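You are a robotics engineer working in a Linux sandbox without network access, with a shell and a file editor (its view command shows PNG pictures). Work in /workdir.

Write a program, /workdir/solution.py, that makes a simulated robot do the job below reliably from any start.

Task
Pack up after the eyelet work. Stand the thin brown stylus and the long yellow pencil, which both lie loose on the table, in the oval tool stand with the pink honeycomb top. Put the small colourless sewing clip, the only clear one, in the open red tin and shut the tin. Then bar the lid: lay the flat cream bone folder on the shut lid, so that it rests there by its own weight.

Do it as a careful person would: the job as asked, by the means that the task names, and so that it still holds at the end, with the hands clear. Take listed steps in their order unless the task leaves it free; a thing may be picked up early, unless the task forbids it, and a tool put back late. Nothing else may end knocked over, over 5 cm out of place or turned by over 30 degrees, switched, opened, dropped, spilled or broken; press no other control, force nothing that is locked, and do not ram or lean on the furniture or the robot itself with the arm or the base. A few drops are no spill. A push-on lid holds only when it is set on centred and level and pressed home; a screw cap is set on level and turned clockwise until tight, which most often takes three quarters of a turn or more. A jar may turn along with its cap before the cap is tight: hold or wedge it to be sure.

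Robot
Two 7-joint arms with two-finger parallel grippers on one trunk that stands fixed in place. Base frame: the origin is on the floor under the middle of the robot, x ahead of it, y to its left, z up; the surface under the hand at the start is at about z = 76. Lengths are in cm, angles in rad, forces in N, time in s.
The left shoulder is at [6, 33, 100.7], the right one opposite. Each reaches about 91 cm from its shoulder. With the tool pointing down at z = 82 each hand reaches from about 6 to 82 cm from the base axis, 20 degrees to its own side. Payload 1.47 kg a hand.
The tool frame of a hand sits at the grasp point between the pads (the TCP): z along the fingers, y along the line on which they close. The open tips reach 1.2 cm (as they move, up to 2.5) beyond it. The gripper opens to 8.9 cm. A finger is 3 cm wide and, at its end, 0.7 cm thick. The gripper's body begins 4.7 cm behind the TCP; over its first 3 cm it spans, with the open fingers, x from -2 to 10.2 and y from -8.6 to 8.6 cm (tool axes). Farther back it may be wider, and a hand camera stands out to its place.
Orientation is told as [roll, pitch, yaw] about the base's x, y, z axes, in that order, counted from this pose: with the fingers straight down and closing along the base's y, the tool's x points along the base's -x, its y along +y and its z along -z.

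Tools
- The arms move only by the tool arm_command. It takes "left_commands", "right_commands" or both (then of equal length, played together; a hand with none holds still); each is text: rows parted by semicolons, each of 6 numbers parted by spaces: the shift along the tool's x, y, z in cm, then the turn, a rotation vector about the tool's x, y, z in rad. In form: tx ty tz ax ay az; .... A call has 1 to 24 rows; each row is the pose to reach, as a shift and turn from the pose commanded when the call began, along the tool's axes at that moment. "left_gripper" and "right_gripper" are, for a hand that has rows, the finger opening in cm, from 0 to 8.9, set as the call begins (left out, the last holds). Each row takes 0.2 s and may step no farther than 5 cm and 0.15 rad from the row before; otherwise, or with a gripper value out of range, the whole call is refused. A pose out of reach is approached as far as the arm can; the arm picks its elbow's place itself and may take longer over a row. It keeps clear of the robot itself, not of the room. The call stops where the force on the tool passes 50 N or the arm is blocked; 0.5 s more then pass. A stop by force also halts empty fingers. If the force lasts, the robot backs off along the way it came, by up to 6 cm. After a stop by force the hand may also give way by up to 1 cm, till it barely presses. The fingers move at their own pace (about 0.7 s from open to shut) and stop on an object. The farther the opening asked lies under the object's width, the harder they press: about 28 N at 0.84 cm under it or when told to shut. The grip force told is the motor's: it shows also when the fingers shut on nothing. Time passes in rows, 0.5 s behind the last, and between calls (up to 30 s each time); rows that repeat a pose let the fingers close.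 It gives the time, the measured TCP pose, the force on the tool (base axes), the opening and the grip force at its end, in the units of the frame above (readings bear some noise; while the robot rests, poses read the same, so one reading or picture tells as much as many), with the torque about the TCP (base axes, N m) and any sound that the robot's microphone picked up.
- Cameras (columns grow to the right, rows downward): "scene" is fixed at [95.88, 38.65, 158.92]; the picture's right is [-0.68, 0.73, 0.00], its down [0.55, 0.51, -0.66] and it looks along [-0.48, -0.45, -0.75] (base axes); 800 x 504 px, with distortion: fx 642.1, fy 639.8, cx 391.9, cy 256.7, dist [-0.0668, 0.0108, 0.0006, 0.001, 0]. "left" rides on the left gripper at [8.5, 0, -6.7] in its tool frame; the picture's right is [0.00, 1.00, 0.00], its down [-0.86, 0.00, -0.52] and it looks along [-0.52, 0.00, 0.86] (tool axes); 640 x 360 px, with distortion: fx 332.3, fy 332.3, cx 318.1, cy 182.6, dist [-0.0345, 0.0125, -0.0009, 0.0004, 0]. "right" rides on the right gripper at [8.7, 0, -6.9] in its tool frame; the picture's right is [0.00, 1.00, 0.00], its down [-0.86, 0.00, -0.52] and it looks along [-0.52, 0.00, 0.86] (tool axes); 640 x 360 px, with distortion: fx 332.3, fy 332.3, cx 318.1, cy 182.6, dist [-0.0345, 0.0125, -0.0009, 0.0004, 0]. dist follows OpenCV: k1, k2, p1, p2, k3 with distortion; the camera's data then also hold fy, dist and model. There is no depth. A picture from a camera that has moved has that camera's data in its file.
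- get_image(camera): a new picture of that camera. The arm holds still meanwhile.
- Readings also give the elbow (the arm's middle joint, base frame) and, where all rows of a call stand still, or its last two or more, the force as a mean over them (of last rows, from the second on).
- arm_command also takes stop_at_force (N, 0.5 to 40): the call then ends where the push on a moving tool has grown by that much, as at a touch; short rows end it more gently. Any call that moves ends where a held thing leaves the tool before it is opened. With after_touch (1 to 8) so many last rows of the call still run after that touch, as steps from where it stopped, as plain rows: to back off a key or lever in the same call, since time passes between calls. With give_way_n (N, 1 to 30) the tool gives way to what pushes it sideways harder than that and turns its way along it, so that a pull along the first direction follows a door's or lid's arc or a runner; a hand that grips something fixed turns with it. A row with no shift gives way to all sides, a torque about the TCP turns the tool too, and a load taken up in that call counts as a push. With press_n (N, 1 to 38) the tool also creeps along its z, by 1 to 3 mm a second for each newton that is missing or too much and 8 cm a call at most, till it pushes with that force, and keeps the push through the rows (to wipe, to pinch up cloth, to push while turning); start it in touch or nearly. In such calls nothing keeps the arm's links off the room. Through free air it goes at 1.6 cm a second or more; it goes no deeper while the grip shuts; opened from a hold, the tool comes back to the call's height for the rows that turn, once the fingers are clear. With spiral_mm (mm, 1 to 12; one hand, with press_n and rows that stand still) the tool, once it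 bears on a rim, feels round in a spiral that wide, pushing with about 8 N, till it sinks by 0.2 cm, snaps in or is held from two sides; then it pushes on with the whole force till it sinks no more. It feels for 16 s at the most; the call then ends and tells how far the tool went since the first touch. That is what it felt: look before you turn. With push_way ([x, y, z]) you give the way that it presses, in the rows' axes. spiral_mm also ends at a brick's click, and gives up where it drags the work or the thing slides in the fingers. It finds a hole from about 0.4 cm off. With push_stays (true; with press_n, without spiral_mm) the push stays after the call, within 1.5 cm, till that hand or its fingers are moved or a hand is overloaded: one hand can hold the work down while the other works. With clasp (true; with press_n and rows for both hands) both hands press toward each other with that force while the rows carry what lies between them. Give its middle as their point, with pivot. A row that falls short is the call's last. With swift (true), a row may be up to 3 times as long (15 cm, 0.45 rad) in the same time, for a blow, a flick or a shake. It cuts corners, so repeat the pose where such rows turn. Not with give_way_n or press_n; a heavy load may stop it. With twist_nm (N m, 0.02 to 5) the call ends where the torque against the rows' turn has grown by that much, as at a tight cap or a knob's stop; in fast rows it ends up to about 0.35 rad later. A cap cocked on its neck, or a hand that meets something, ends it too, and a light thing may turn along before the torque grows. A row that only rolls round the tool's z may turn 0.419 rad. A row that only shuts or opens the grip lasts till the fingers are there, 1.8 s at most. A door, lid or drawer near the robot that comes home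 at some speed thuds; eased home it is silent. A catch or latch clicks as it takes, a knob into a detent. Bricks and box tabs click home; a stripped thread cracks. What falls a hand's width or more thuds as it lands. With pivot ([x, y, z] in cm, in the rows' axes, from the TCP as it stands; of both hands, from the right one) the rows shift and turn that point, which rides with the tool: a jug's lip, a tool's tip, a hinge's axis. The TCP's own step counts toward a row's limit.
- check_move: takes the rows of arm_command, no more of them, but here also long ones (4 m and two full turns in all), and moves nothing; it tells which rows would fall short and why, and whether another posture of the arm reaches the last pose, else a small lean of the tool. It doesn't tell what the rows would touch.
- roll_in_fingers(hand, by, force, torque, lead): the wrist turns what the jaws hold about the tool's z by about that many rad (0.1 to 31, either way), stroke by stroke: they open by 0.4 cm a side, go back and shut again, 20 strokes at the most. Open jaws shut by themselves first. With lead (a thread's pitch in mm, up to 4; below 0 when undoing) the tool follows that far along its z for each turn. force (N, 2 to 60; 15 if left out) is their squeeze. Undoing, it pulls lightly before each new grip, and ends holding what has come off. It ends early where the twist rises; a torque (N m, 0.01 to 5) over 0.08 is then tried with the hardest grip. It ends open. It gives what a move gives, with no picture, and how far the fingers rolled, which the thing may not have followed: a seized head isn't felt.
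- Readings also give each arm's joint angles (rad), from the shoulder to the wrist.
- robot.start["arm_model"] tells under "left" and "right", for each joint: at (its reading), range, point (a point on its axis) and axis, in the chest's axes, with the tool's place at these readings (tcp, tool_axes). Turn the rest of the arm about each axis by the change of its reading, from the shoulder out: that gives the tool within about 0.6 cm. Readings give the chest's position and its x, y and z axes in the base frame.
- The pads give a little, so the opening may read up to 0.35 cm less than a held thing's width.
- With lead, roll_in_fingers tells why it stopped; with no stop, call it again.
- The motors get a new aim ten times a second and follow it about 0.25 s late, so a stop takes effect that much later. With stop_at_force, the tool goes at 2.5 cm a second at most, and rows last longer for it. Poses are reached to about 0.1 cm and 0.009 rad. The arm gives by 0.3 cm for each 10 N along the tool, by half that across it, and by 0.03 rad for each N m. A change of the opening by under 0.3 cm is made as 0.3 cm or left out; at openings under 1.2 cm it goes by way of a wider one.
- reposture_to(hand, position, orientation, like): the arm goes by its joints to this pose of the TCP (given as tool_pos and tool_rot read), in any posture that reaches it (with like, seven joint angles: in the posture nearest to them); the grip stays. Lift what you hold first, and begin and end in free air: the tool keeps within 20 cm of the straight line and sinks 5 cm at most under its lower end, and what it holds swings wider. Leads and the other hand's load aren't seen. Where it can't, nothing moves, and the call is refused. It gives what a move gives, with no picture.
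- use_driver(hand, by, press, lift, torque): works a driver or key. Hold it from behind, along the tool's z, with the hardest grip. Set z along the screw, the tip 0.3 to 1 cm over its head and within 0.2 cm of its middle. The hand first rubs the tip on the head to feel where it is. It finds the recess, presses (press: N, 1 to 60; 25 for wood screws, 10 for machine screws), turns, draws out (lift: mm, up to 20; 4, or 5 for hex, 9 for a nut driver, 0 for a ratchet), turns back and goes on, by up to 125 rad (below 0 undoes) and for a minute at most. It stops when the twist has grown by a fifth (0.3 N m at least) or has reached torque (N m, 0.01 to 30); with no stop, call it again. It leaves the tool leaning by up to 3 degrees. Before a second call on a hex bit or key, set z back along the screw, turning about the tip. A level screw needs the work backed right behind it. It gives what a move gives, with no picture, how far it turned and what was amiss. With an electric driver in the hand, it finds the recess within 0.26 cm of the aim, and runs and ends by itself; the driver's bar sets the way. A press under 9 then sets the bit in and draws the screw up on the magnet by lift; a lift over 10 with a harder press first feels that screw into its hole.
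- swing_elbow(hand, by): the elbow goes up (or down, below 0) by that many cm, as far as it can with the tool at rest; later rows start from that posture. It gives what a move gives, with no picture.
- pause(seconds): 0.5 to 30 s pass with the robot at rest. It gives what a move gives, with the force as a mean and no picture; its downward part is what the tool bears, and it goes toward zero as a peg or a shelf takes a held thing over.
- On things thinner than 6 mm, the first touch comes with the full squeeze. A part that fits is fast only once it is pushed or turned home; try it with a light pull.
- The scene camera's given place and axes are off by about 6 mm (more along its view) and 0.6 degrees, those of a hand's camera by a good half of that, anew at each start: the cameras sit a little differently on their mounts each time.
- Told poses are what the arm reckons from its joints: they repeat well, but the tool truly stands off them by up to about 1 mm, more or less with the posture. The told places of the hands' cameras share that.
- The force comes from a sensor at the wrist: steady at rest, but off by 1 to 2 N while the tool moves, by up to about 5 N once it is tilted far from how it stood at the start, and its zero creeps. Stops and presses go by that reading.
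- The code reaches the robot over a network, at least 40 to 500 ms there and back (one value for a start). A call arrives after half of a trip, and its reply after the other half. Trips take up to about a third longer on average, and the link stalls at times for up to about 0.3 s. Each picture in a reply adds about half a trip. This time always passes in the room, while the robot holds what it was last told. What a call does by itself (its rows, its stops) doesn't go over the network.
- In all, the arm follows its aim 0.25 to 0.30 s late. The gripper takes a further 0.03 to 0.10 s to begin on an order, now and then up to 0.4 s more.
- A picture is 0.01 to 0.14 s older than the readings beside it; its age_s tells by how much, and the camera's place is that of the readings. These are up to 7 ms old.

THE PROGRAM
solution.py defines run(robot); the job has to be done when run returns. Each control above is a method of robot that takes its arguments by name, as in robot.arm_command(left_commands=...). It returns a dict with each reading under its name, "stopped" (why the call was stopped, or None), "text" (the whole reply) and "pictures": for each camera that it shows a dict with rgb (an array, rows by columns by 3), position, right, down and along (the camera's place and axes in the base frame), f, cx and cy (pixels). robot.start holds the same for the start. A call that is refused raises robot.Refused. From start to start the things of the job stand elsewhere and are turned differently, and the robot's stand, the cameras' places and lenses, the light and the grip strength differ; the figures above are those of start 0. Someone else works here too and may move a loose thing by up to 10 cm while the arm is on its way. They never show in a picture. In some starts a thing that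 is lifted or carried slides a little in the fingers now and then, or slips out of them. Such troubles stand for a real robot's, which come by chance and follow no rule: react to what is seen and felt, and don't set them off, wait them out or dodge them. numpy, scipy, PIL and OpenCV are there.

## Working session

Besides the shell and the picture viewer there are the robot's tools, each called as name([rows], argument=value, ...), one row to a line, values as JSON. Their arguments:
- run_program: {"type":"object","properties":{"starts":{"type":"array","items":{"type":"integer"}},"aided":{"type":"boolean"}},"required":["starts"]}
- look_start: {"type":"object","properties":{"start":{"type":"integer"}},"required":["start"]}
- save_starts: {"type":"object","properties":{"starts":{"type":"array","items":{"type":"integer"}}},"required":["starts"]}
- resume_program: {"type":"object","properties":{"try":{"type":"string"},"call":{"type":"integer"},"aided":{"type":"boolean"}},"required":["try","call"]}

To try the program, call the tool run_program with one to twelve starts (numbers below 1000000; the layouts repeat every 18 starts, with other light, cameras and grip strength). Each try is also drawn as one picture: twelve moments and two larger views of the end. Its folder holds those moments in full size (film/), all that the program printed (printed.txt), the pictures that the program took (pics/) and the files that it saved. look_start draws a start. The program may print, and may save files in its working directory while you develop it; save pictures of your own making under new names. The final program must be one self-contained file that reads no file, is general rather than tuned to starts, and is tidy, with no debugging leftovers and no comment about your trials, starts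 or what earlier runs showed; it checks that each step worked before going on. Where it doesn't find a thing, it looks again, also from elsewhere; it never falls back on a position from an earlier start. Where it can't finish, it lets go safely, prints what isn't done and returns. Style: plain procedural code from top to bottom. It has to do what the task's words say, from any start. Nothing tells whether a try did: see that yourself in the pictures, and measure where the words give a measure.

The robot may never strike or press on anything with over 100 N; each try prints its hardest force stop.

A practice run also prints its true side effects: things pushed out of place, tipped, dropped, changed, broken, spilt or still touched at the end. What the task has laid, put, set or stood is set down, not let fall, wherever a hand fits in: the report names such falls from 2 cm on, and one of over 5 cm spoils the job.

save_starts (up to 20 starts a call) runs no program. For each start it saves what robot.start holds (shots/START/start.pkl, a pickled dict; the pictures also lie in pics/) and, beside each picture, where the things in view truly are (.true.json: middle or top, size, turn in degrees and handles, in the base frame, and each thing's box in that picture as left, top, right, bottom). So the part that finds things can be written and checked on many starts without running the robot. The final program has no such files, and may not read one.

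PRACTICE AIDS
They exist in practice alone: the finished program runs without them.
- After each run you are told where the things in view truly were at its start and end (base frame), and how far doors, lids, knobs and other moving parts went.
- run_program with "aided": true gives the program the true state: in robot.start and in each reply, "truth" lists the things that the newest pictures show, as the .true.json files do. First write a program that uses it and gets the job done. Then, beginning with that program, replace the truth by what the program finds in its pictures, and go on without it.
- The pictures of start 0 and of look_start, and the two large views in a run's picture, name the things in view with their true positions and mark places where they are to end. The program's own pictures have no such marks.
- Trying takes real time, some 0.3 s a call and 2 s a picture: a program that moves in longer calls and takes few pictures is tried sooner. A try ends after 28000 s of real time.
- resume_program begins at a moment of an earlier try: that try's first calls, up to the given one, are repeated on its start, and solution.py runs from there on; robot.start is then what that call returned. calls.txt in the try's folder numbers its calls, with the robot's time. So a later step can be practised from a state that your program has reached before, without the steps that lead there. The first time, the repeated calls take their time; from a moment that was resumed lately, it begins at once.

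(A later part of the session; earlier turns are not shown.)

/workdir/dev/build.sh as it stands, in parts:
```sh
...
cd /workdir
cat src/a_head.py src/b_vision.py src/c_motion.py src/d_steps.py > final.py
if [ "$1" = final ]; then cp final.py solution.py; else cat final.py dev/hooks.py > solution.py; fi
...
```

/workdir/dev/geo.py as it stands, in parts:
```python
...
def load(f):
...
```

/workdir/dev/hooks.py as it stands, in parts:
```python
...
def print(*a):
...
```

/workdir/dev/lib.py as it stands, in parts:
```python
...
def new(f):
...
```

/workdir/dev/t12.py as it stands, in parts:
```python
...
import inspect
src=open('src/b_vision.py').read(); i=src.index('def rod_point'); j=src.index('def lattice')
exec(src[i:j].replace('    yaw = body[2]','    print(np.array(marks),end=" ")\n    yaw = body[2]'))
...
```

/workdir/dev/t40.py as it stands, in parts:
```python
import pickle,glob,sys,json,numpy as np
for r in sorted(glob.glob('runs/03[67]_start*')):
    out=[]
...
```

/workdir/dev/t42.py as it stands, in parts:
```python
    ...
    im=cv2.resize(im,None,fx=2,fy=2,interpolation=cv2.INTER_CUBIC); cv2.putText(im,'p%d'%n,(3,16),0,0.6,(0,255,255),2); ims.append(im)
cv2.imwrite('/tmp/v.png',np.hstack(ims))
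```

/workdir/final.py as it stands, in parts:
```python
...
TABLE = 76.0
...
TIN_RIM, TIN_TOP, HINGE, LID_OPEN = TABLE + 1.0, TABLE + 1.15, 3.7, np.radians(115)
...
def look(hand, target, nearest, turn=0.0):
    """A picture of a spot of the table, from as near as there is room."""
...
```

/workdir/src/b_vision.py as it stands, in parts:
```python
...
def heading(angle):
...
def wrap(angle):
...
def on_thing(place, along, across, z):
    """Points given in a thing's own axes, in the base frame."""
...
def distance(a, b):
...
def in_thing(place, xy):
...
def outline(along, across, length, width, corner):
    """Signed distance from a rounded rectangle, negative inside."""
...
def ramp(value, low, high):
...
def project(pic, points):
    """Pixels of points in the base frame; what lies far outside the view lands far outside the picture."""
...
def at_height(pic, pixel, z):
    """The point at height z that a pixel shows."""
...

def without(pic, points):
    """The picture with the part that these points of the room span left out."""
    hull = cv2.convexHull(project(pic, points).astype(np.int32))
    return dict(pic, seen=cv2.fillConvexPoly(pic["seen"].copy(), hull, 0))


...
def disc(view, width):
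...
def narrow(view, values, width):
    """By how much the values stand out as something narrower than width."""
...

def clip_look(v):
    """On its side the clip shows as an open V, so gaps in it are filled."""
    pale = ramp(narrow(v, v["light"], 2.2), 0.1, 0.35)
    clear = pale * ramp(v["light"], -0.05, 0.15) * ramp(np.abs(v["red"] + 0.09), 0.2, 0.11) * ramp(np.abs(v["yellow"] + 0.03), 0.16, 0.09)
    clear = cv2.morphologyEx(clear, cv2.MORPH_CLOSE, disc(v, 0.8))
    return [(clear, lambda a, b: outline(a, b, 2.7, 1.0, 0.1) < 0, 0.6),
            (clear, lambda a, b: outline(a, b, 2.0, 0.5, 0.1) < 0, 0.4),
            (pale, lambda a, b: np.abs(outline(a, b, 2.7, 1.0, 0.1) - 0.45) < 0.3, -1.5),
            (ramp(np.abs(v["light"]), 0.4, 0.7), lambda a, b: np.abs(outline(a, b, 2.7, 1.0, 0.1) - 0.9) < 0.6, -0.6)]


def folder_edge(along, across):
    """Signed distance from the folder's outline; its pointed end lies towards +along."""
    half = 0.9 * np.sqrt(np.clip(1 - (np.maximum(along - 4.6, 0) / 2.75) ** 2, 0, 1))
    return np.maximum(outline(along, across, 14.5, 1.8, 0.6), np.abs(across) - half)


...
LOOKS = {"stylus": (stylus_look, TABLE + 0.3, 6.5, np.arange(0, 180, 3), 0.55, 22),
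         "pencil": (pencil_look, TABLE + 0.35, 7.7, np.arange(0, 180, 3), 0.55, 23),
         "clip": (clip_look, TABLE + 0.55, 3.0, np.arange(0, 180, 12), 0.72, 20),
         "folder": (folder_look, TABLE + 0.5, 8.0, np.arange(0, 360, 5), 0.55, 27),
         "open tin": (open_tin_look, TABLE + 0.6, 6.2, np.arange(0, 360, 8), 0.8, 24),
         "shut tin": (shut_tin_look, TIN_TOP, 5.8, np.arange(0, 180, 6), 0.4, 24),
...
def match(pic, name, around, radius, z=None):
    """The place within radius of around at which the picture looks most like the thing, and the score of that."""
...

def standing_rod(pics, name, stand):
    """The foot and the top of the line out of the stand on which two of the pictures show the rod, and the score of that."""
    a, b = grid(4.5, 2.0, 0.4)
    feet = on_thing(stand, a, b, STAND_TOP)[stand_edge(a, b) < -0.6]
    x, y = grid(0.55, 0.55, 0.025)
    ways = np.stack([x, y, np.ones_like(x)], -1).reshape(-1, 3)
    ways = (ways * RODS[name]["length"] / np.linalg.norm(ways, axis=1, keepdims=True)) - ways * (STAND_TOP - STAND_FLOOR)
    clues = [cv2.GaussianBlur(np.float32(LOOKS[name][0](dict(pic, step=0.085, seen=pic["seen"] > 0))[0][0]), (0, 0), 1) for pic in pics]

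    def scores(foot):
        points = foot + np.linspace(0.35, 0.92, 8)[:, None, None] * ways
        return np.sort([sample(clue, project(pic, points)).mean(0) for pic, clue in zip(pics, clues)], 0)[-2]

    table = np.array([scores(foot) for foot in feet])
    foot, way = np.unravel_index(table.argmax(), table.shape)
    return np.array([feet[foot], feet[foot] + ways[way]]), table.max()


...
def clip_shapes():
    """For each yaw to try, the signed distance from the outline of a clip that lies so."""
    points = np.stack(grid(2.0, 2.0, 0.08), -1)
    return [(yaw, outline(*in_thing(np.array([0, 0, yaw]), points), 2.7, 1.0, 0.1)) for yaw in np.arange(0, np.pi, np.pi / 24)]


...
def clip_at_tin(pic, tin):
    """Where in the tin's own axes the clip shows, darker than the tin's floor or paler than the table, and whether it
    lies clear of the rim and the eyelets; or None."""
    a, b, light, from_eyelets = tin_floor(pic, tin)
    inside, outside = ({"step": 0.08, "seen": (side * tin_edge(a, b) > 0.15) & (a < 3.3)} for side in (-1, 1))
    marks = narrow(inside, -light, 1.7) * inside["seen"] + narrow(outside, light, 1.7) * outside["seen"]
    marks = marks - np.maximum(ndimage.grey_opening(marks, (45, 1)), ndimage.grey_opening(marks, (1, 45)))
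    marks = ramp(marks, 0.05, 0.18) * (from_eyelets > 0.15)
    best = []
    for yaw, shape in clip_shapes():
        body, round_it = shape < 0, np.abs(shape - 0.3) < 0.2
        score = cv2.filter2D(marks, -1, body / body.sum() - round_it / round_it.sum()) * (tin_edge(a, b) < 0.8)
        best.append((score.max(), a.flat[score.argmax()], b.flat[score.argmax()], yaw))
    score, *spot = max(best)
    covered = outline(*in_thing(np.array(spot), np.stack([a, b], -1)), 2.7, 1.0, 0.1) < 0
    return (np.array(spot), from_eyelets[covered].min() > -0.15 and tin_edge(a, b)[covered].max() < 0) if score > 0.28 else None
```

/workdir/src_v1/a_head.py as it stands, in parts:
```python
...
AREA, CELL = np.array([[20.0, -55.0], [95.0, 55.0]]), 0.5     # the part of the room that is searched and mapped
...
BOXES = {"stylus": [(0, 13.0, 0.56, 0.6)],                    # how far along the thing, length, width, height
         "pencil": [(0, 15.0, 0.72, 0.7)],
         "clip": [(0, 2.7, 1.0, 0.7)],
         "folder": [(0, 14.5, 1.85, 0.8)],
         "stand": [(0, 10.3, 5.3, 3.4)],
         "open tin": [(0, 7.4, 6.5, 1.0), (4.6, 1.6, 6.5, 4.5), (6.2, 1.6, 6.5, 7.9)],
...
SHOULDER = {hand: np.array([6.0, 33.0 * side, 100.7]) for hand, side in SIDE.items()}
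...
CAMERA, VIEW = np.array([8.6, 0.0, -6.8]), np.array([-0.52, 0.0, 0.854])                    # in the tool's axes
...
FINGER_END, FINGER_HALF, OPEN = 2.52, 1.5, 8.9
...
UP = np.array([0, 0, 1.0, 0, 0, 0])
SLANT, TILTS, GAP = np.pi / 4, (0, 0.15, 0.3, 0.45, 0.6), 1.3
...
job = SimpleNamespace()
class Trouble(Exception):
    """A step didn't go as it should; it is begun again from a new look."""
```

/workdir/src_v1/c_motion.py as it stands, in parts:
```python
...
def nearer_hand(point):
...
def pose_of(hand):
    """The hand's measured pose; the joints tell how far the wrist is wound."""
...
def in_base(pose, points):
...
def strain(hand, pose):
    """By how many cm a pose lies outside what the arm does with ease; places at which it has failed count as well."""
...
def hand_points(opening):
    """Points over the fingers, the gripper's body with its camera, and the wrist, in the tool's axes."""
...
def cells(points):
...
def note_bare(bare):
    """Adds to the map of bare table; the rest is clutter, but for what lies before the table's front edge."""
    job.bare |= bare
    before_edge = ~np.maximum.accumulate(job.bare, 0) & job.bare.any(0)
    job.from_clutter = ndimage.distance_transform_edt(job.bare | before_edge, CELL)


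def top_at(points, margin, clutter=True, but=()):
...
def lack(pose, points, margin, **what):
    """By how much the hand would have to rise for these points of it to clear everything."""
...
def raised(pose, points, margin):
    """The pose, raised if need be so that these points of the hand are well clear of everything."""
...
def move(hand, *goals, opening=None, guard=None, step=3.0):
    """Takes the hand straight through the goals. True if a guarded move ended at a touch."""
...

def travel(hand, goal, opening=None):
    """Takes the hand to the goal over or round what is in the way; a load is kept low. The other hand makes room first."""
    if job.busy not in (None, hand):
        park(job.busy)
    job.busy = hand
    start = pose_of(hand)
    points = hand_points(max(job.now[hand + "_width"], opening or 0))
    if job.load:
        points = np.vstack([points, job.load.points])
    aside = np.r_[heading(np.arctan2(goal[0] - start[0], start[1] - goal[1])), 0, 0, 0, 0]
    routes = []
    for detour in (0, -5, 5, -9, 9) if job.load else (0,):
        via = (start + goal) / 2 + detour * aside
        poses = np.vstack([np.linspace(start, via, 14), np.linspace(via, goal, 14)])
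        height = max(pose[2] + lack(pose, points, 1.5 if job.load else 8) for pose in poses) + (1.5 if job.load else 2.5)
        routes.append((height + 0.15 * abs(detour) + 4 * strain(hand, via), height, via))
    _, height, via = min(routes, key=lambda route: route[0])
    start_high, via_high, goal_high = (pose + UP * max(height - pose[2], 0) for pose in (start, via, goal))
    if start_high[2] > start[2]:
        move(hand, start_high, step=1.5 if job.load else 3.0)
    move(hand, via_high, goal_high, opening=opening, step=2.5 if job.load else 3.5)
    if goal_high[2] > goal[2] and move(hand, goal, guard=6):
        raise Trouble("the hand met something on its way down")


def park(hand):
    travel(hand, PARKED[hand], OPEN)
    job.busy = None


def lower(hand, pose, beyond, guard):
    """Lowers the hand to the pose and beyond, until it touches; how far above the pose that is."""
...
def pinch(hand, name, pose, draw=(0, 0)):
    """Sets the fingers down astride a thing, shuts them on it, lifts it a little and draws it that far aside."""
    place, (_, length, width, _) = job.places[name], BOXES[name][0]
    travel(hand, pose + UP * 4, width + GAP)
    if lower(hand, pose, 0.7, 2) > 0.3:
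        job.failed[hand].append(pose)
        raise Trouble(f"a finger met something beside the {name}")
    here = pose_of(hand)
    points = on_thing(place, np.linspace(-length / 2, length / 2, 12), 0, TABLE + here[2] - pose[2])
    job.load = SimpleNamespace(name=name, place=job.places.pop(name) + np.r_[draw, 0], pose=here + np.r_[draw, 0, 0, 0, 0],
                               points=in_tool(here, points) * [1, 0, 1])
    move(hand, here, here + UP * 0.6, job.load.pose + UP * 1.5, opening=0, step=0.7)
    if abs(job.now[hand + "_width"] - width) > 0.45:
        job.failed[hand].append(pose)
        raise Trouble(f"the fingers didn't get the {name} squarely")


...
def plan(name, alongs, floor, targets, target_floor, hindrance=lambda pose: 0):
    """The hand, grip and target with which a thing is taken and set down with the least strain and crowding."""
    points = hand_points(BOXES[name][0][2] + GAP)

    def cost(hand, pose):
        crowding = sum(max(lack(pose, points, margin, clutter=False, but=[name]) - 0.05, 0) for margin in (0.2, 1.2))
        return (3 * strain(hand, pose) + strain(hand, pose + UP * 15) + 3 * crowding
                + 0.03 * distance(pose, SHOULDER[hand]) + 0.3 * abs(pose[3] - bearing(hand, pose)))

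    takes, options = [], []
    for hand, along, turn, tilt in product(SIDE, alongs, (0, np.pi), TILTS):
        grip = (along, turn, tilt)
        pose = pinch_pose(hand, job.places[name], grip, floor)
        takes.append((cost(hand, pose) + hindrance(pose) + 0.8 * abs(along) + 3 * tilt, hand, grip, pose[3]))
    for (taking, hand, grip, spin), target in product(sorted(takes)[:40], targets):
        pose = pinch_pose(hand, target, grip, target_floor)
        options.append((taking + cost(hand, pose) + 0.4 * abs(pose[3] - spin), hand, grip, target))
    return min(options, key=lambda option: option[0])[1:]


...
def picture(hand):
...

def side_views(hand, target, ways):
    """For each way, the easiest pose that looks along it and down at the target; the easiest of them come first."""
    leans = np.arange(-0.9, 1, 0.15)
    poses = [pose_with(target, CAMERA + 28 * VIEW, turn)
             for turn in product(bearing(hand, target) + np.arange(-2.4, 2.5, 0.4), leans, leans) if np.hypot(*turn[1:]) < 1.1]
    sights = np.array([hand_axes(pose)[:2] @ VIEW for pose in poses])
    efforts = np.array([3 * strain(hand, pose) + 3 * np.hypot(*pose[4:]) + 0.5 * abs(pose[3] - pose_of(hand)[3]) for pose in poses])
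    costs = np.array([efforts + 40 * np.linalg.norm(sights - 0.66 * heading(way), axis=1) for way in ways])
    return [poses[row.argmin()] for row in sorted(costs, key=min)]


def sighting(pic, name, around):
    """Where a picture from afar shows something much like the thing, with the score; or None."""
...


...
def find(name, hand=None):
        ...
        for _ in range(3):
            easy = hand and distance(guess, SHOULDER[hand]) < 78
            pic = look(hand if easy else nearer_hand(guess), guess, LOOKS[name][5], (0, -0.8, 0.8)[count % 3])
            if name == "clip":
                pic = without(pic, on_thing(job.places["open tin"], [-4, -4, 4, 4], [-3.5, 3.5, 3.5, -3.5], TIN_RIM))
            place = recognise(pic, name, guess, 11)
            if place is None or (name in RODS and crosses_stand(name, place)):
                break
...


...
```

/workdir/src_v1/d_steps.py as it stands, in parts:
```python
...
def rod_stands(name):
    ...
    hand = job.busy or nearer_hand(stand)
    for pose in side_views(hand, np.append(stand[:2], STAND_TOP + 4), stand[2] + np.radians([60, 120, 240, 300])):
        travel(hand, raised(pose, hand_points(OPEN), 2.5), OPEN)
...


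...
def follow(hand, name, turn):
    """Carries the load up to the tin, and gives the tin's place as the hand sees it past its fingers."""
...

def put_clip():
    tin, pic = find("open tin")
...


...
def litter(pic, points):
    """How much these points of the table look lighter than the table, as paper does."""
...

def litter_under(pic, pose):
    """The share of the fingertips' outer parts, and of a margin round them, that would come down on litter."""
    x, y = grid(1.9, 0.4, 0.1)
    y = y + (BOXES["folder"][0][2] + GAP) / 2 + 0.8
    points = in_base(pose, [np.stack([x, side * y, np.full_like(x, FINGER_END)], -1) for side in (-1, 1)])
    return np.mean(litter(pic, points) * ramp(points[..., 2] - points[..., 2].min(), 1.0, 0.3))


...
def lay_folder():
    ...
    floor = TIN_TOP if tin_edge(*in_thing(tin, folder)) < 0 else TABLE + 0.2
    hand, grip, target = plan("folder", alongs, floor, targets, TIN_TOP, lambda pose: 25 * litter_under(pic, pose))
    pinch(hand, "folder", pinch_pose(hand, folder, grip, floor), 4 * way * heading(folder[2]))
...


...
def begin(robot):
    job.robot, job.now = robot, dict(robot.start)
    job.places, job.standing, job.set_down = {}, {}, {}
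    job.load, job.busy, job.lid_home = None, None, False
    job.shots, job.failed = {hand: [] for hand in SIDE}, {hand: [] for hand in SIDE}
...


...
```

```bash
cd /workdir; cat > dev/t44.py <<'E'
exec(open('dev/lib.py').read())
from multiprocessing import Pool
idx=pickle.load(open('/tmp/clipidx.pkl','rb'))
idx=[i for i in idx if '041' not in i[0] or int(i[0].split('/p')[1].split('_')[0])<56]
def mk(wr,lo,hi,wl,cl,wcore,ring):
    def look_(v):
        pale = ramp(narrow(v, v["light"], 2.2), 0.1, 0.35)
        clear = pale * ramp(np.abs(v["red"] + 0.09), 0.2, 0.11) * ramp(np.abs(v["yellow"] + 0.03), 0.16, 0.09)
        clear = cv2.morphologyEx(clear, cv2.MORPH_CLOSE, disc(v, cl))
        uneven = ramp(cv2.morphologyEx(cv2.GaussianBlur(v["light"], (0, 0), 0.1/v["step"]), cv2.MORPH_GRADIENT, disc(v, 0.6)), lo, hi)
        return [(clear, lambda a, b: outline(a, b, 2.7, 1.0, 0.1) < 0, 1-wcore),
            (clear, lambda a, b: outline(a, b, 2.0, 0.5, 0.1) < 0, wcore),
            (pale, lambda a, b: np.abs(outline(a, b, 2.7, 1.0, 0.1) - ring) < 0.3, -1.5),
            (uneven, lambda a, b: np.abs(outline(a, b, 2.7, 1.0, 0.1) - 1.2) < 0.4, -wr),
            (ramp(np.abs(v["light"]), 0.4, 0.7), lambda a, b: np.abs(outline(a, b, 2.7, 1.0, 0.1) - 0.9) < 0.6, -wl)]
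    return look_
def one(i):
    f,c,yaw,tilt,tin=i
    p=new(f); p=without(p,on_thing(tin,[-4,-4,4,4],[-3.5,3.5,3.5,-3.5],TIN_RIM))
    at=at_height(p,(320,180),TABLE); far=p['position'][2]-TABLE
    place,s=match(p,'clip',at,22 if 'guesses' in f else 11)
    d=distance(place,np.array(c)) if c else 99
    return f.split('/')[1][:12]+' '+f.split('/')[2][:3],round(far),round(float(s),2),round(float(d),2),round(np.degrees(wrap(2*(place[2]-np.radians(yaw or 0)))/2)),tilt
for cfg in eval(sys.argv[1]):
    LOOKS['clip']=(mk(*cfg),)+LOOKS['clip'][1:]
    with Pool(6) as P: R=P.map(one,idx)
    T=[r for r in R if r[3]<1 and r[5]<30]; print(cfg,'\n flat',len(T),'score',np.percentile([r[2] for r in T],[0,5,50]),'err',np.percentile([r[3] for r in T],[50,95,100]),'yaw',np.percentile([abs(r[4]) for r in T],[50,95,100]),[r[:3] for r in sorted(T,key=lambda r:r[2])[:3]])
    print(' side',[r[1:3] for r in R if r[3]<1 and r[5]>30][:5])
    print(' false',sorted([(r[2],r[1],r[0][4:]) for r in R if r[3]>=1])[::-1][:4])
E
python dev/t44.py "[(0,.1,.25,.6,0.1,0,.45),(0.5,.1,.25,0,0.8,.4,.55),(0.5,.1,.25,.3,1.0,.5,.6),(0.8,.1,.25,0,1.0,.5,.6)]" 2>&1 | sed 's/np.float64//g'; python - <<'E'
import pickle,glob,numpy as np,cv2
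d=pickle.load(open(glob.glob('/workdir/runs/037_start162/p24*')[0],'rb'))
b=d['bare']; print('front edge',20+0.5*np.argmax(b.sum(1)>20), 'bare x-range at y=10..25',[20+0.5*np.flatnonzero(b[:,int((y+55)*2)])[[0,-1]] for y in (0,10,20)])
E
```

```text
(0, 0.1, 0.25, 0.6, 0.1, 0, 0.45) 
 flat 91 score [0.62 0.7  0.96] err [0.12 0.32 0.51] yaw [1. 4. 5.] [('031_start136 p18', 24, 0.62), ('031_start120 p18', 24, 0.67), ('022_start108 p20', 24, 0.68)]
 side [(21, 0.49), (34, 0.68), (33, 0.7), (22, 0.2), (33, 0.63)]
 false [(0.65, 35, 'start212 p46'), (0.62, 35, 'start212 p28'), (0.55, 31, 'start212 p55'), (0.55, 31, 'start212 p36')]
(0.5, 0.1, 0.25, 0, 0.8, 0.4, 0.55) 
 flat 96 score [0.74 0.78 0.99] err [0.12 0.29 0.54] yaw [2. 4. 5.] [('037_start174 p18', 24, 0.74), ('031_start120 p18', 24, 0.77), ('036_start139 p18', 24, 0.77)]
 side [(21, 0.74), (35, 0.39), (34, 0.79), (22, 0.56), (33, 0.8)]
 false [(0.72, 31, 'start212 p36'), (0.67, 35, 'start212 p46'), (0.63, 35, 'start212 p28'), (0.63, 31, 'start212 p55')]
(0.5, 0.1, 0.25, 0.3, 1.0, 0.5, 0.6) 
 flat 92 score [0.73 0.77 0.99] err [0.11 0.26 0.53] yaw [2. 4. 5.] [('037_start174 p18', 24, 0.73), ('022_start103 p18', 24, 0.75), ('031_start120 p18', 24, 0.75)]
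 side [(21, 0.66), (35, 0.32), (34, 0.74), (22, 0.47), (33, 0.74)]
 false [(0.75, 31, 'start212 p36'), (0.71, 35, 'start212 p46'), (0.67, 35, 'start212 p28'), (0.64, 31, 'start212 p55')]
(0.8, 0.1, 0.25, 0, 1.0, 0.5, 0.6) 
 flat 94 score [0.69 0.73 0.99] err [0.11 0.27 0.46] yaw [2. 4. 5.] [('037_start174 p18', 24, 0.69), ('022_start103 p18', 24, 0.72), ('031_start120 p18', 24, 0.72)]
 side [(21, 0.68), (35, 0.39), (34, 0.71), (22, 0.55), (33, 0.72)]
 false [(0.74, 31, 'start212 p36'), (0.62, 35, 'start212 p46'), (0.59, 31, 'start212 p55'), (0.57, 35, 'start212 p28')]
front edge 37.0 bare x-range at y=10..25 [array([32. , 94.5]), array([37. , 77.5]), array([37.5, 67.5])]
```

```bash
cd /workdir; python - <<'E'
s=open('dev/t44.py').read()
s=s[:s.index('def one(i)')]+'''
fs=[f for f in sorted(glob.glob('runs/03[167]*/p*lay_folder-find-look.pkl'))]+[glob.glob('runs/041_start212/p%d_*'%n)[0] for n in (29,37,47,53,56)]
def one(f):
    p=new(f); at=at_height(p,(320,180),TABLE); n=int(f.split('start')[1].split('/')[0]); tin=p['d']['places'].get('shut tin',p['d']['places'].get('open tin'))
    place,s=match(p,'clip',at,16)
    return round(float(s),2),np.round(place[:2]-tin[:2]+[55,10]).tolist(),f.split('/')[1][9:]+f.split('/')[2][:3]
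for cfg in eval(sys.argv[1]):
    LOOKS['clip']=(mk(*cfg),)+LOOKS['clip'][1:]
    with Pool(6) as P: R=P.map(one,fs)
    print(cfg,len(R),'median',np.median([r[0] for r in R]),sorted(R)[::-1][:5])
'''
open('dev/t45.py','w').write(s)
E
python dev/t45.py "[(0,.1,.25,.6,0.1,0,.45),(0.5,.1,.25,0,0.8,.4,.55),(0.5,.1,.25,.3,0.8,.4,.55),(0.8,.1,.25,0,0.8,.4,.55),(0.7,.06,.16,0,0.8,.4,.55)]"; python dev/t44.py "[(0.8,.1,.25,0,0.8,.4,.55),(0.7,.06,.16,0,0.8,.4,.55)]" 2>&1 | sed 's/np.float64//g'
```

```text
(0, 0.1, 0.25, 0.6, 0.1, 0, 0.45) 37 median 0.58 [(0.62, [81.0, -10.0], '154p24'), (0.62, [81.0, -10.0], '152p24'), (0.62, [80.0, -10.0], '162p24'), (0.61, [81.0, -10.0], '140p25'), (0.61, [81.0, -10.0], '139p24')]
(0.5, 0.1, 0.25, 0, 0.8, 0.4, 0.55) 37 median 0.62 [(0.65, [81.0, -10.0], '143p25'), (0.65, [81.0, -10.0], '143p24'), (0.64, [80.0, -10.0], '162p24'), (0.63, [81.0, -10.0], '152p24'), (0.63, [81.0, -10.0], '147p25')]
(0.5, 0.1, 0.25, 0.3, 0.8, 0.4, 0.55) 37 median 0.59 [(0.65, [81.0, -10.0], '143p24'), (0.64, [80.0, -10.0], '162p24'), (0.63, [80.0, -10.0], '154p24'), (0.62, [81.0, -10.0], '152p24'), (0.62, [81.0, -10.0], '140p25')]
(0.8, 0.1, 0.25, 0, 0.8, 0.4, 0.55) 37 median 0.51 [(0.55, [81.0, -10.0], '143p25'), (0.55, [81.0, -10.0], '143p24'), (0.54, [80.0, -10.0], '162p24'), (0.53, [80.0, -9.0], '212p53'), (0.53, [80.0, -10.0], '172p28')]
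(0.7, 0.06, 0.16, 0, 0.8, 0.4, 0.55) 37 median 0.41 [(0.46, [62.0, -12.0], '176p24'), (0.45, [81.0, -10.0], '143p24'), (0.45, [80.0, -10.0], '162p24'), (0.43, [81.0, -10.0], '143p25'), (0.43, [81.0, -10.0], '139p24')]
(0.8, 0.1, 0.25, 0, 0.8, 0.4, 0.55) 
 flat 94 score [0.65 0.7  0.99] err [0.12 0.28 0.47] yaw [2. 4. 5.] [('037_start174 p18', 24, 0.65), ('022_start103 p18', 24, 0.69), ('031_start120 p18', 24, 0.69)]
 side [(21, 0.66), (35, 0.35), (34, 0.7), (22, 0.51), (33, 0.71)]
 false [(0.7, 31, 'start212 p36'), (0.58, 35, 'start212 p46'), (0.55, 31, 'start212 p55'), (0.54, 34, 'start212 p26')]
(0.7, 0.06, 0.16, 0, 0.8, 0.4, 0.55) 
 flat 93 score [0.66 0.71 0.98] err [0.11 0.28 0.49] yaw [2. 4. 5.] [('037_start174 p18', 24, 0.66), ('031_start120 p18', 24, 0.68), ('036_start139 p18', 24, 0.68)]
 side [(21, 0.56), (35, 0.32), (34, 0.62), (22, 0.45), (33, 0.64)]
 false [(0.66, 31, 'start212 p36'), (0.59, 31, 'start212 p55'), (0.49, 35, 'start212 p46'), (0.43, 35, 'start212 p28')]
```

```bash
cd /workdir; python - <<'E'
import re
def sub(f,a,b):
    s=open(f).read(); assert s.count(a)==1,(f,a,s.count(a)); open(f,'w').write(s.replace(a,b))
A,B,C,D='src/a_head.py','src/b_vision.py','src/c_motion.py','src/d_steps.py'
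s=open(B).read()
i,j=s.index('def clip_look(v):'),s.index('def folder_edge')
s=s[:i]+'''def clip_edge(along, across):
    return outline(along, across, 2.7, 1.0, 0.1)


def clip_look(v):
    """On its side the clip shows as an open V, so gaps in it are filled."""
    pale = ramp(narrow(v, v["light"], 2.2), 0.1, 0.35)
    clear = pale * ramp(np.abs(v["red"] + 0.09), 0.2, 0.11) * ramp(np.abs(v["yellow"] + 0.03), 0.16, 0.09)
    clear = cv2.morphologyEx(clear, cv2.MORPH_CLOSE, disc(v, 0.8))
    uneven = cv2.morphologyEx(cv2.GaussianBlur(v["light"], (0, 0), 0.1 / v["step"]), cv2.MORPH_GRADIENT, disc(v, 0.6))
    return [(clear, lambda a, b: clip_edge(a, b) < 0, 0.6),
            (clear, lambda a, b: clip_edge(a, b) < -0.25, 0.4),
            (pale, lambda a, b: np.abs(clip_edge(a, b) - 0.55) < 0.3, -1.5),
            (ramp(uneven, 0.06, 0.16), lambda a, b: np.abs(clip_edge(a, b) - 1.2) < 0.4, -0.7)]


'''+s[j:]
open(B,'w').write(s)
sub(B,'''"clip": (clip_look, TABLE + 0.55, 3.0, np.arange(0, 180, 12), 0.72, 20),''','''"clip": (clip_look, TABLE + 0.55, 3.0, np.arange(0, 180, 12), 0.58, 20),''')
sub(B,'''outline(*in_thing(np.array([0, 0, yaw]), points), 2.7, 1.0, 0.1)) for''','''clip_edge(*in_thing(np.array([0, 0, yaw]), points))) for''')
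sub(B,'''covered = outline(*in_thing(np.array(spot), np.stack([a, b], -1)), 2.7, 1.0, 0.1) < 0''','''covered = clip_edge(*in_thing(np.array(spot), np.stack([a, b], -1))) < 0''')
sub(B,'''def without(pic, points):
    """The picture with the part that these points of the room span left out."""
    hull = cv2.convexHull(project(pic, points).astype(np.int32))
    return dict(pic, seen=cv2.fillConvexPoly(pic["seen"].copy(), hull, 0))
''','''def without_tin(pic, tin):
    """The picture with the open tin and its lid left out."""
    seen = pic["seen"].copy()
    for along, height in (([-4, -4, 4, 4], [0, 1, 0, 1]), ([3.2, 4.1, 6.1, 7.2], [1, 1, 8, 7.8])):
        corners = on_thing(tin, along, [[-3.55], [3.55]], TABLE + np.array(height)).reshape(-1, 3)
        cv2.fillConvexPoly(seen, cv2.convexHull(project(pic, corners).astype(np.int32)), 0)
    return dict(pic, seen=seen)
''')
sub(C,'''            easy = hand and distance(guess, SHOULDER[hand]) < 78
            pic = look(hand if easy else nearer_hand(guess), guess, LOOKS[name][5], (0, -0.8, 0.8)[count % 3])
            if name == "clip":
                pic = without(pic, on_thing(job.places["open tin"], [-4, -4, 4, 4], [-3.5, 3.5, 3.5, -3.5], TIN_RIM))
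''','''            easy = hand and distance(guess, SHOULDER[hand]) < 78
            pic = close_look(hand if easy else nearer_hand(guess), name, guess, (0, -0.8, 0.8)[count % 3])
''')
sub(C,'''def sighting(pic, name, around):''','''def close_look(hand, name, guess, turn):
    """A picture of the spot at which a thing is thought to be; a clip that the open lid may hide is sought from behind it."""
    if name != "clip":
        return look(hand, guess, LOOKS[name][5], turn)
    tin = job.places["open tin"]
    a, b = in_thing(tin, guess)
    if outline(a - 6, b, 8, 11, 0) > 0:
        return without_tin(look(hand, guess, LOOKS[name][5], turn), tin)
    hand = nearer_hand(guess[:2] + 15 * heading(tin[2]))
    pose = side_views(hand, np.append(guess[:2], TABLE), [tin[2] + np.pi + turn / 2], 22)[0]
    travel(hand, raised(pose, hand_points(OPEN), 2.5), OPEN)
    return without_tin(picture(hand), tin)


def sighting(pic, name, around):''')
sub(C,'def side_views(hand, target, ways):','def side_views(hand, target, ways, far):')
sub(C,'CAMERA + 28 * VIEW, turn)','CAMERA + far * VIEW, turn)')
sub(D,'stand[2] + np.radians([60, 120, 240, 300])):','stand[2] + np.radians([60, 120, 240, 300]), 28):')
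# grips that missed
sub(C,'''    travel(hand, pose + UP * 4, width + GAP)
    if lower(hand, pose, 0.7, 2) > 0.3:
        job.failed[hand].append(pose)
        raise''','''    travel(hand, pose + UP * 4, width + GAP)
    job.missed.append(pose)
    if lower(hand, pose, 0.7, 2) > 0.3:
        raise''')
sub(C,'''    move(hand, here, here + UP * 0.6, job.load.pose + UP * 1.5, opening=0, step=0.7)
    if abs(job.now[hand + "_width"] - width) > 0.45:
        job.failed[hand].append(pose)
        raise Trouble(f"the fingers didn't get the {name} squarely")
''','''    waits = 1 if np.any(draw) else 3      # papers under a thing are stirred for as long as it is gripped on them
    move(hand, *[here] * waits, here + UP * 0.6, job.load.pose + UP * 1.5, opening=0, step=0.7)
    if abs(job.now[hand + "_width"] - width) > 0.45:
        raise Trouble(f"the fingers didn't get the {name} squarely")
    job.missed.pop()
''')
sub(C,'''        takes.append((cost(hand, pose) + hindrance(pose) + 0.8 * abs(along) + 3 * tilt, hand, grip, pose[3]))''',
'''        missed = sum(np.exp(-distance(pose, spot) / 2) for spot in job.missed)
        takes.append((cost(hand, pose) + hindrance(pose) + 5 * missed + 0.8 * abs(along) + 3 * tilt, hand, grip, pose[3]))''')
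sub(C,'''"""The hand, grip and target with which a thing is taken and set down with the least strain and crowding."""''','''"""The hand, grip and target with which a thing is moved with the least strain and crowding, away from missed grips."""''')
sub(D,'''    job.places, job.standing, job.set_down = {}, {}, {}
''','''    job.places, job.standing, job.set_down, job.missed = {}, {}, {}, []
''')
sub(D,'''def litter_under(pic, pose):
    """The share of the fingertips' outer parts, and of a margin round them, that would come down on litter."""
''','''def poor_footing(pic, pose):
    """How bad it is for the fingertips to come down here: on litter, or on anything but bare table."""
''')
sub(D,'''    return np.mean(litter(pic, points) * ramp(points[..., 2] - points[..., 2].min(), 1.0, 0.3))
''','''    low = ramp(points[..., 2] - points[..., 2].min(), 1.0, 0.3)
    return 25 * np.mean(litter(pic, points) * low) + 4 * (not job.bare[cells(points[low == 1])].all())
''')
sub(D,'lambda pose: 25 * litter_under(pic, pose))','lambda pose: poor_footing(pic, pose))')
# routes
sub(C,'''    job.from_clutter = ndimage.distance_transform_edt(job.bare | before_edge, CELL)
''','''    job.from_clutter = ndimage.distance_transform_edt(job.bare | before_edge, CELL)
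    job.room = ndimage.distance_transform_edt(job.bare, CELL) - ndimage.distance_transform_edt(~job.bare, CELL)
''')
s=open(C).read()
i,j=s.index('def travel(hand, goal'),s.index('def park(hand)')
s=s[:i]+'''def route(hand, start, goal, points):
    """The height and the poses on the way to the goal. A load is kept low and, as far as may be, over bare table."""
    aside = np.r_[heading(np.arctan2(goal[0] - start[0], start[1] - goal[1])), 0, 0, 0, 0]
    routes = []
    for detour in (0, -4, 4, -8, 8, -11, 11, -14, 14) if job.load else (0,):
        vias = [start + share * (goal - start) + detour * aside for share in (0.2, 0.8)]
        poses = np.vstack([np.linspace(a, b, 10) for a, b in zip([start, *vias], [*vias, goal])])
        height = max(pose[2] + lack(pose, points, 1.5 if job.load else 8) for pose in poses) + (1.5 if job.load else 2.5)
        off_bare = np.maximum(5 - job.room[cells(poses)], 0).mean()
        routes.append((height + 0.2 * abs(detour) + off_bare + 2 * sum(strain(hand, via) for via in vias), height, vias))
    return min(routes, key=lambda option: option[0])[1:]


def travel(hand, goal, opening=None):
    """Takes the hand to the goal over or round what is in the way. The other hand makes room first."""
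    if job.busy not in (None, hand):
        park(job.busy)
    job.busy = hand
    start = pose_of(hand)
    points = hand_points(max(job.now[hand + "_width"], opening or 0))
    height, vias = route(hand, start, goal, np.vstack([points, job.load.points]) if job.load else points)
    start_high, *onward = (pose + UP * max(height - pose[2], 0) for pose in (start, *vias, goal))
    if start_high[2] > start[2]:
        move(hand, start_high, step=1.5 if job.load else 3.0)
    move(hand, *onward, opening=opening, step=2.5 if job.load else 3.5)
    if height > goal[2] and move(hand, goal, guard=6):
        raise Trouble("the hand met something on its way down")


'''+s[j:]
open(C,'w').write(s)
E
sed -i 's/p=without(p,on_thing(tin,\[-4,-4,4,4\],\[-3.5,3.5,3.5,-3.5\],TIN_RIM))/p=without_tin(p,tin)/' dev/t43.py; python dev/t43.py 2>&1 | sed 's/np.float64//g'
cat > dev/t46.py <<'E'
exec(open('dev/lib.py').read())
# routes chosen for the clip and the folder in the logged layouts
seen=set(); ims=[]
for r in sorted(glob.glob('runs/03[67]_start*')):
  for kind in ('put_clip','lay_folder'):
    f=sorted(glob.glob(r+'/p*%s-follow.pkl'%kind))[0]; d=pickle.load(open(f,'rb'))
    key=(kind,)+tuple(np.round(d['places']['stand'][:2]/5))
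    if key in seen: continue
    seen.add(key)
    job.places,job.standing,job.bare,job.failed=d['places'],d['standing'],d['bare'].copy(),{'left':[],'right':[]}
    note_bare(job.bare); job.load=SimpleNamespace(**d['load']); hand=d['hand']
    start,goal=job.load.pose+UP*1.5,d['pose']
    h,vias=route(hand,start,goal,np.vstack([hand_points(2),job.load.points]))
    print(r[5:],kind,hand,'lift %.1f'%(h-job.load.pose[2]),end='; ')
    im=np.dstack([job.bare*120+40]*3).astype(np.uint8); im=cv2.resize(im,None,fx=2,fy=2,interpolation=0)
    P=lambda p:(int((p[1]+55)*4),int((p[0]-20)*4))
    for n,pl in job.places.items():
        for al,l,w,_ in BOXES[n]: cv2.polylines(im,[np.array([P(q) for q in on_thing(pl,al+np.array([-l,l,l,-l])/2,np.array([-w,-w,w,w])/2,0)])],True,(0,0,255))
    cv2.polylines(im,[np.array([P(in_base(p,job.load.points).mean(0)) for p in (start,*vias,goal)])],False,(0,255,255),2)
    im=im[:260,60:380][::-1,::-1].copy(); cv2.putText(im,'%s %.0f'%(hand,h-job.load.pose[2]),(3,14),0,0.5,(0,255,0),1); ims.append(cv2.resize(im,None,fx=.72,fy=.72,interpolation=cv2.INTER_AREA))
while len(ims)%6: ims.append(ims[0]*0)
cv2.imwrite('/tmp/v.png',np.vstack([np.hstack(ims[i:i+6]) for i in range(0,len(ims),6)]))
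E
python dev/t46.py > /dev/null
```

```text
flat 94 score [0.83 0.85 0.98] err [0.12 0.33 0.67] yaw [2.   3.35 4.  ] light [0.29 0.35 0.55]
side [(21, (0.68), (0.2), 1, 0.2), (34, (0.62), (0.11), -10, 0.28), (33, (0.64), (0.09), -9, 0.29), (22, (0.23), (0.4), -3, 0.11), (33, (0.56), (0.14), -11, 0.25), (21, (0.66), (0.21), 2, 0.21), (34, (0.63), (0.12), -9, 0.25), (33, (0.64), (0.06), -10, 0.27), (21, (0.26), (0.41), -3, 0.11), (33, (0.55), (0.15), -11, 0.22)]
false [((0.65), 31, 0.15, '041_start212 p36'), ((0.58), 31, 0.12, '041_start212 p55'), ((0.49), 35, 0.24, '041_start212 p46'), ((0.43), 23, 0.09, '041_start212 p53'), ((0.43), 22, -0.03, '041_start212 p25'), ((0.43), 22, -0.06, '041_start212 p51'), ((0.42), 35, 0.28, '041_start212 p28'), ((0.41), 22, 0.12, '041_start212 p33')]
```

View /tmp/v.png

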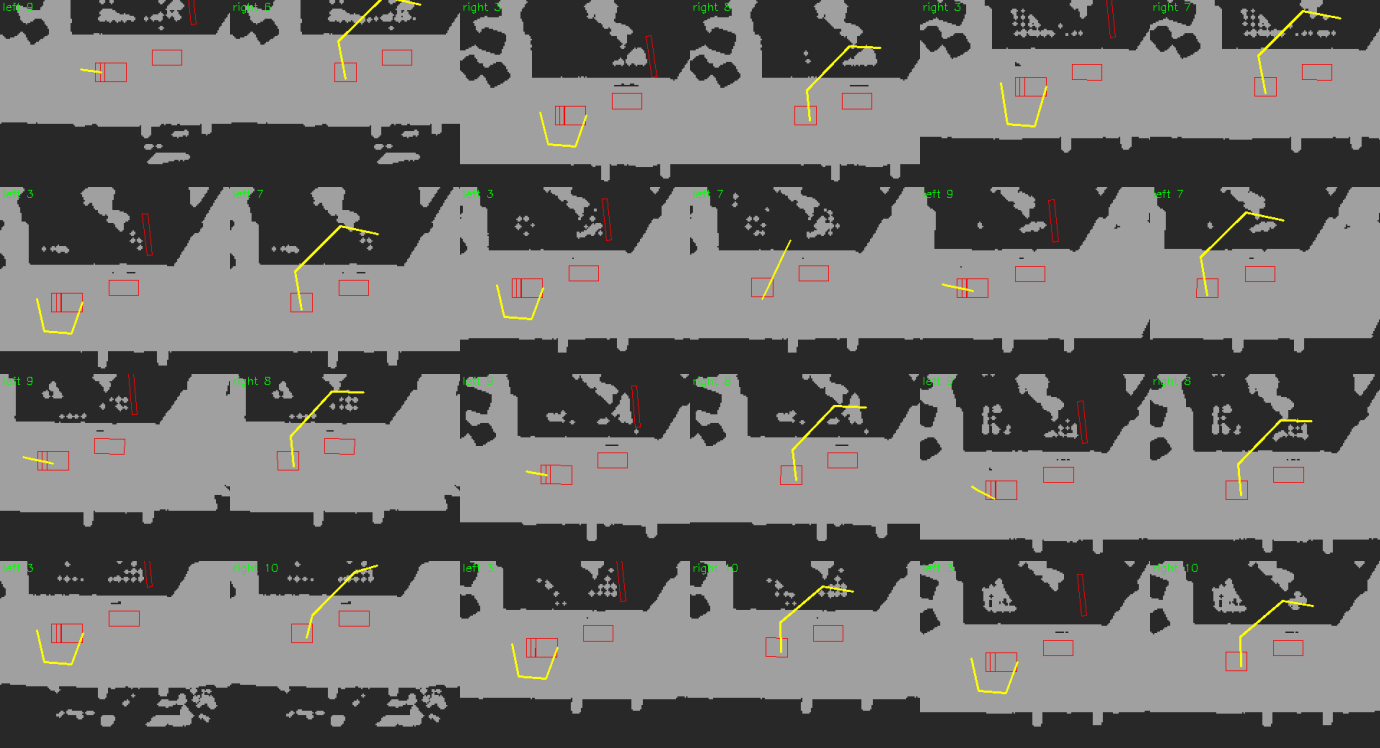

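```bash
cd /workdir; python - <<'E'
def sub(f,a,b):
    s=open(f).read(); assert s.count(a)==1,(f,a,s.count(a)); open(f,'w').write(s.replace(a,b))
A,B,C,D='src/a_head.py','src/b_vision.py','src/c_motion.py','src/d_steps.py'
sub(C,'''    """Adds to the map of bare table; the rest is clutter, but for what lies before the table's front edge."""
''','''    """Adds to the map of bare table; the rest is clutter, but for what lies before the table's front edge.

    job.room tells how far a cell lies inside the largest stretch of bare table; it is negative outside.
    """
''')
sub(C,'''    job.room = ndimage.distance_transform_edt(job.bare, CELL) - ndimage.distance_transform_edt(~job.bare, CELL)
''','''    labels, _ = ndimage.label(job.bare)
    main = labels == np.bincount(labels[job.bare], minlength=1).argmax()
    job.room = ndimage.distance_transform_edt(main, CELL) - ndimage.distance_transform_edt(~main, CELL)
''')
s=open(C).read()
i,j=s.index('def route(hand'),s.index('def park(hand)')
s=s[:i]+'''def route(hand, start, goal, points):
    """The height and the poses on the way to the goal. A load is kept low and, as far as may be, over bare table."""
    if not job.load:
        return max(pose[2] + lack(pose, points, 8) for pose in np.linspace(start, goal, 28)) + 2.5, []
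    points = np.vstack([points, job.load.points])
    aside = np.r_[heading(np.arctan2(goal[0] - start[0], start[1] - goal[1])), 0, 0, 0, 0]
    routes = []
    for detour, corner in [(0, 0.5), *product((-13, -10, -7, -4, 4, 7, 10, 13), (0.2, 0.5))]:
        vias = [start + share * (goal - start) + detour * aside for share in sorted({corner, 1 - corner})]
        poses = np.vstack([np.linspace(a, b, 30 // (len(vias) + 1)) for a, b in zip([start, *vias], [*vias, goal])])
        height = max(pose[2] + lack(pose, points, 1.5) for pose in poses) + 1.5
        off_bare = np.mean([max(4 - job.room[cells(in_base(pose, job.load.points))].min(), 0) for pose in poses])
        routes.append((height + 0.15 * abs(detour) + 1.5 * off_bare + 4 * max(strain(hand, via) for via in vias), height, vias))
    return min(routes, key=lambda option: option[0])[1:]


def travel(hand, goal, opening=None):
    """Takes the hand to the goal over or round what is in the way. The other hand makes room first."""
    if job.busy not in (None, hand):
        park(job.busy)
    job.busy = hand
    start = pose_of(hand)
    height, vias = route(hand, start, goal, hand_points(max(job.now[hand + "_width"], opening or 0)))
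    start_high, *onward = (pose + UP * max(height - pose[2], 0) for pose in (start, *vias, goal))
    if height > start[2]:
        move(hand, start_high, step=1.5 if job.load else 3.0)
    move(hand, *onward, opening=opening, step=2.5 if job.load else 3.5)
    if height > goal[2] and move(hand, goal, guard=6):
        raise Trouble("the hand met something on its way down")


'''+s[j:]
open(C,'w').write(s)
sub(D,'4 * (not job.bare[cells(points[low == 1])].all())','4 * (job.room[cells(points[low == 1])].min() < 0)')
E
sed -i 's/np.vstack(\[hand_points(2),job.load.points\])/hand_points(2)/; s/np.dstack(\[job.bare\*120+40\]\*3)/np.dstack([(job.room>0)*120+40]*3)/' dev/t46.py; python dev/t46.py > /dev/null
```

```text
(no output)
```

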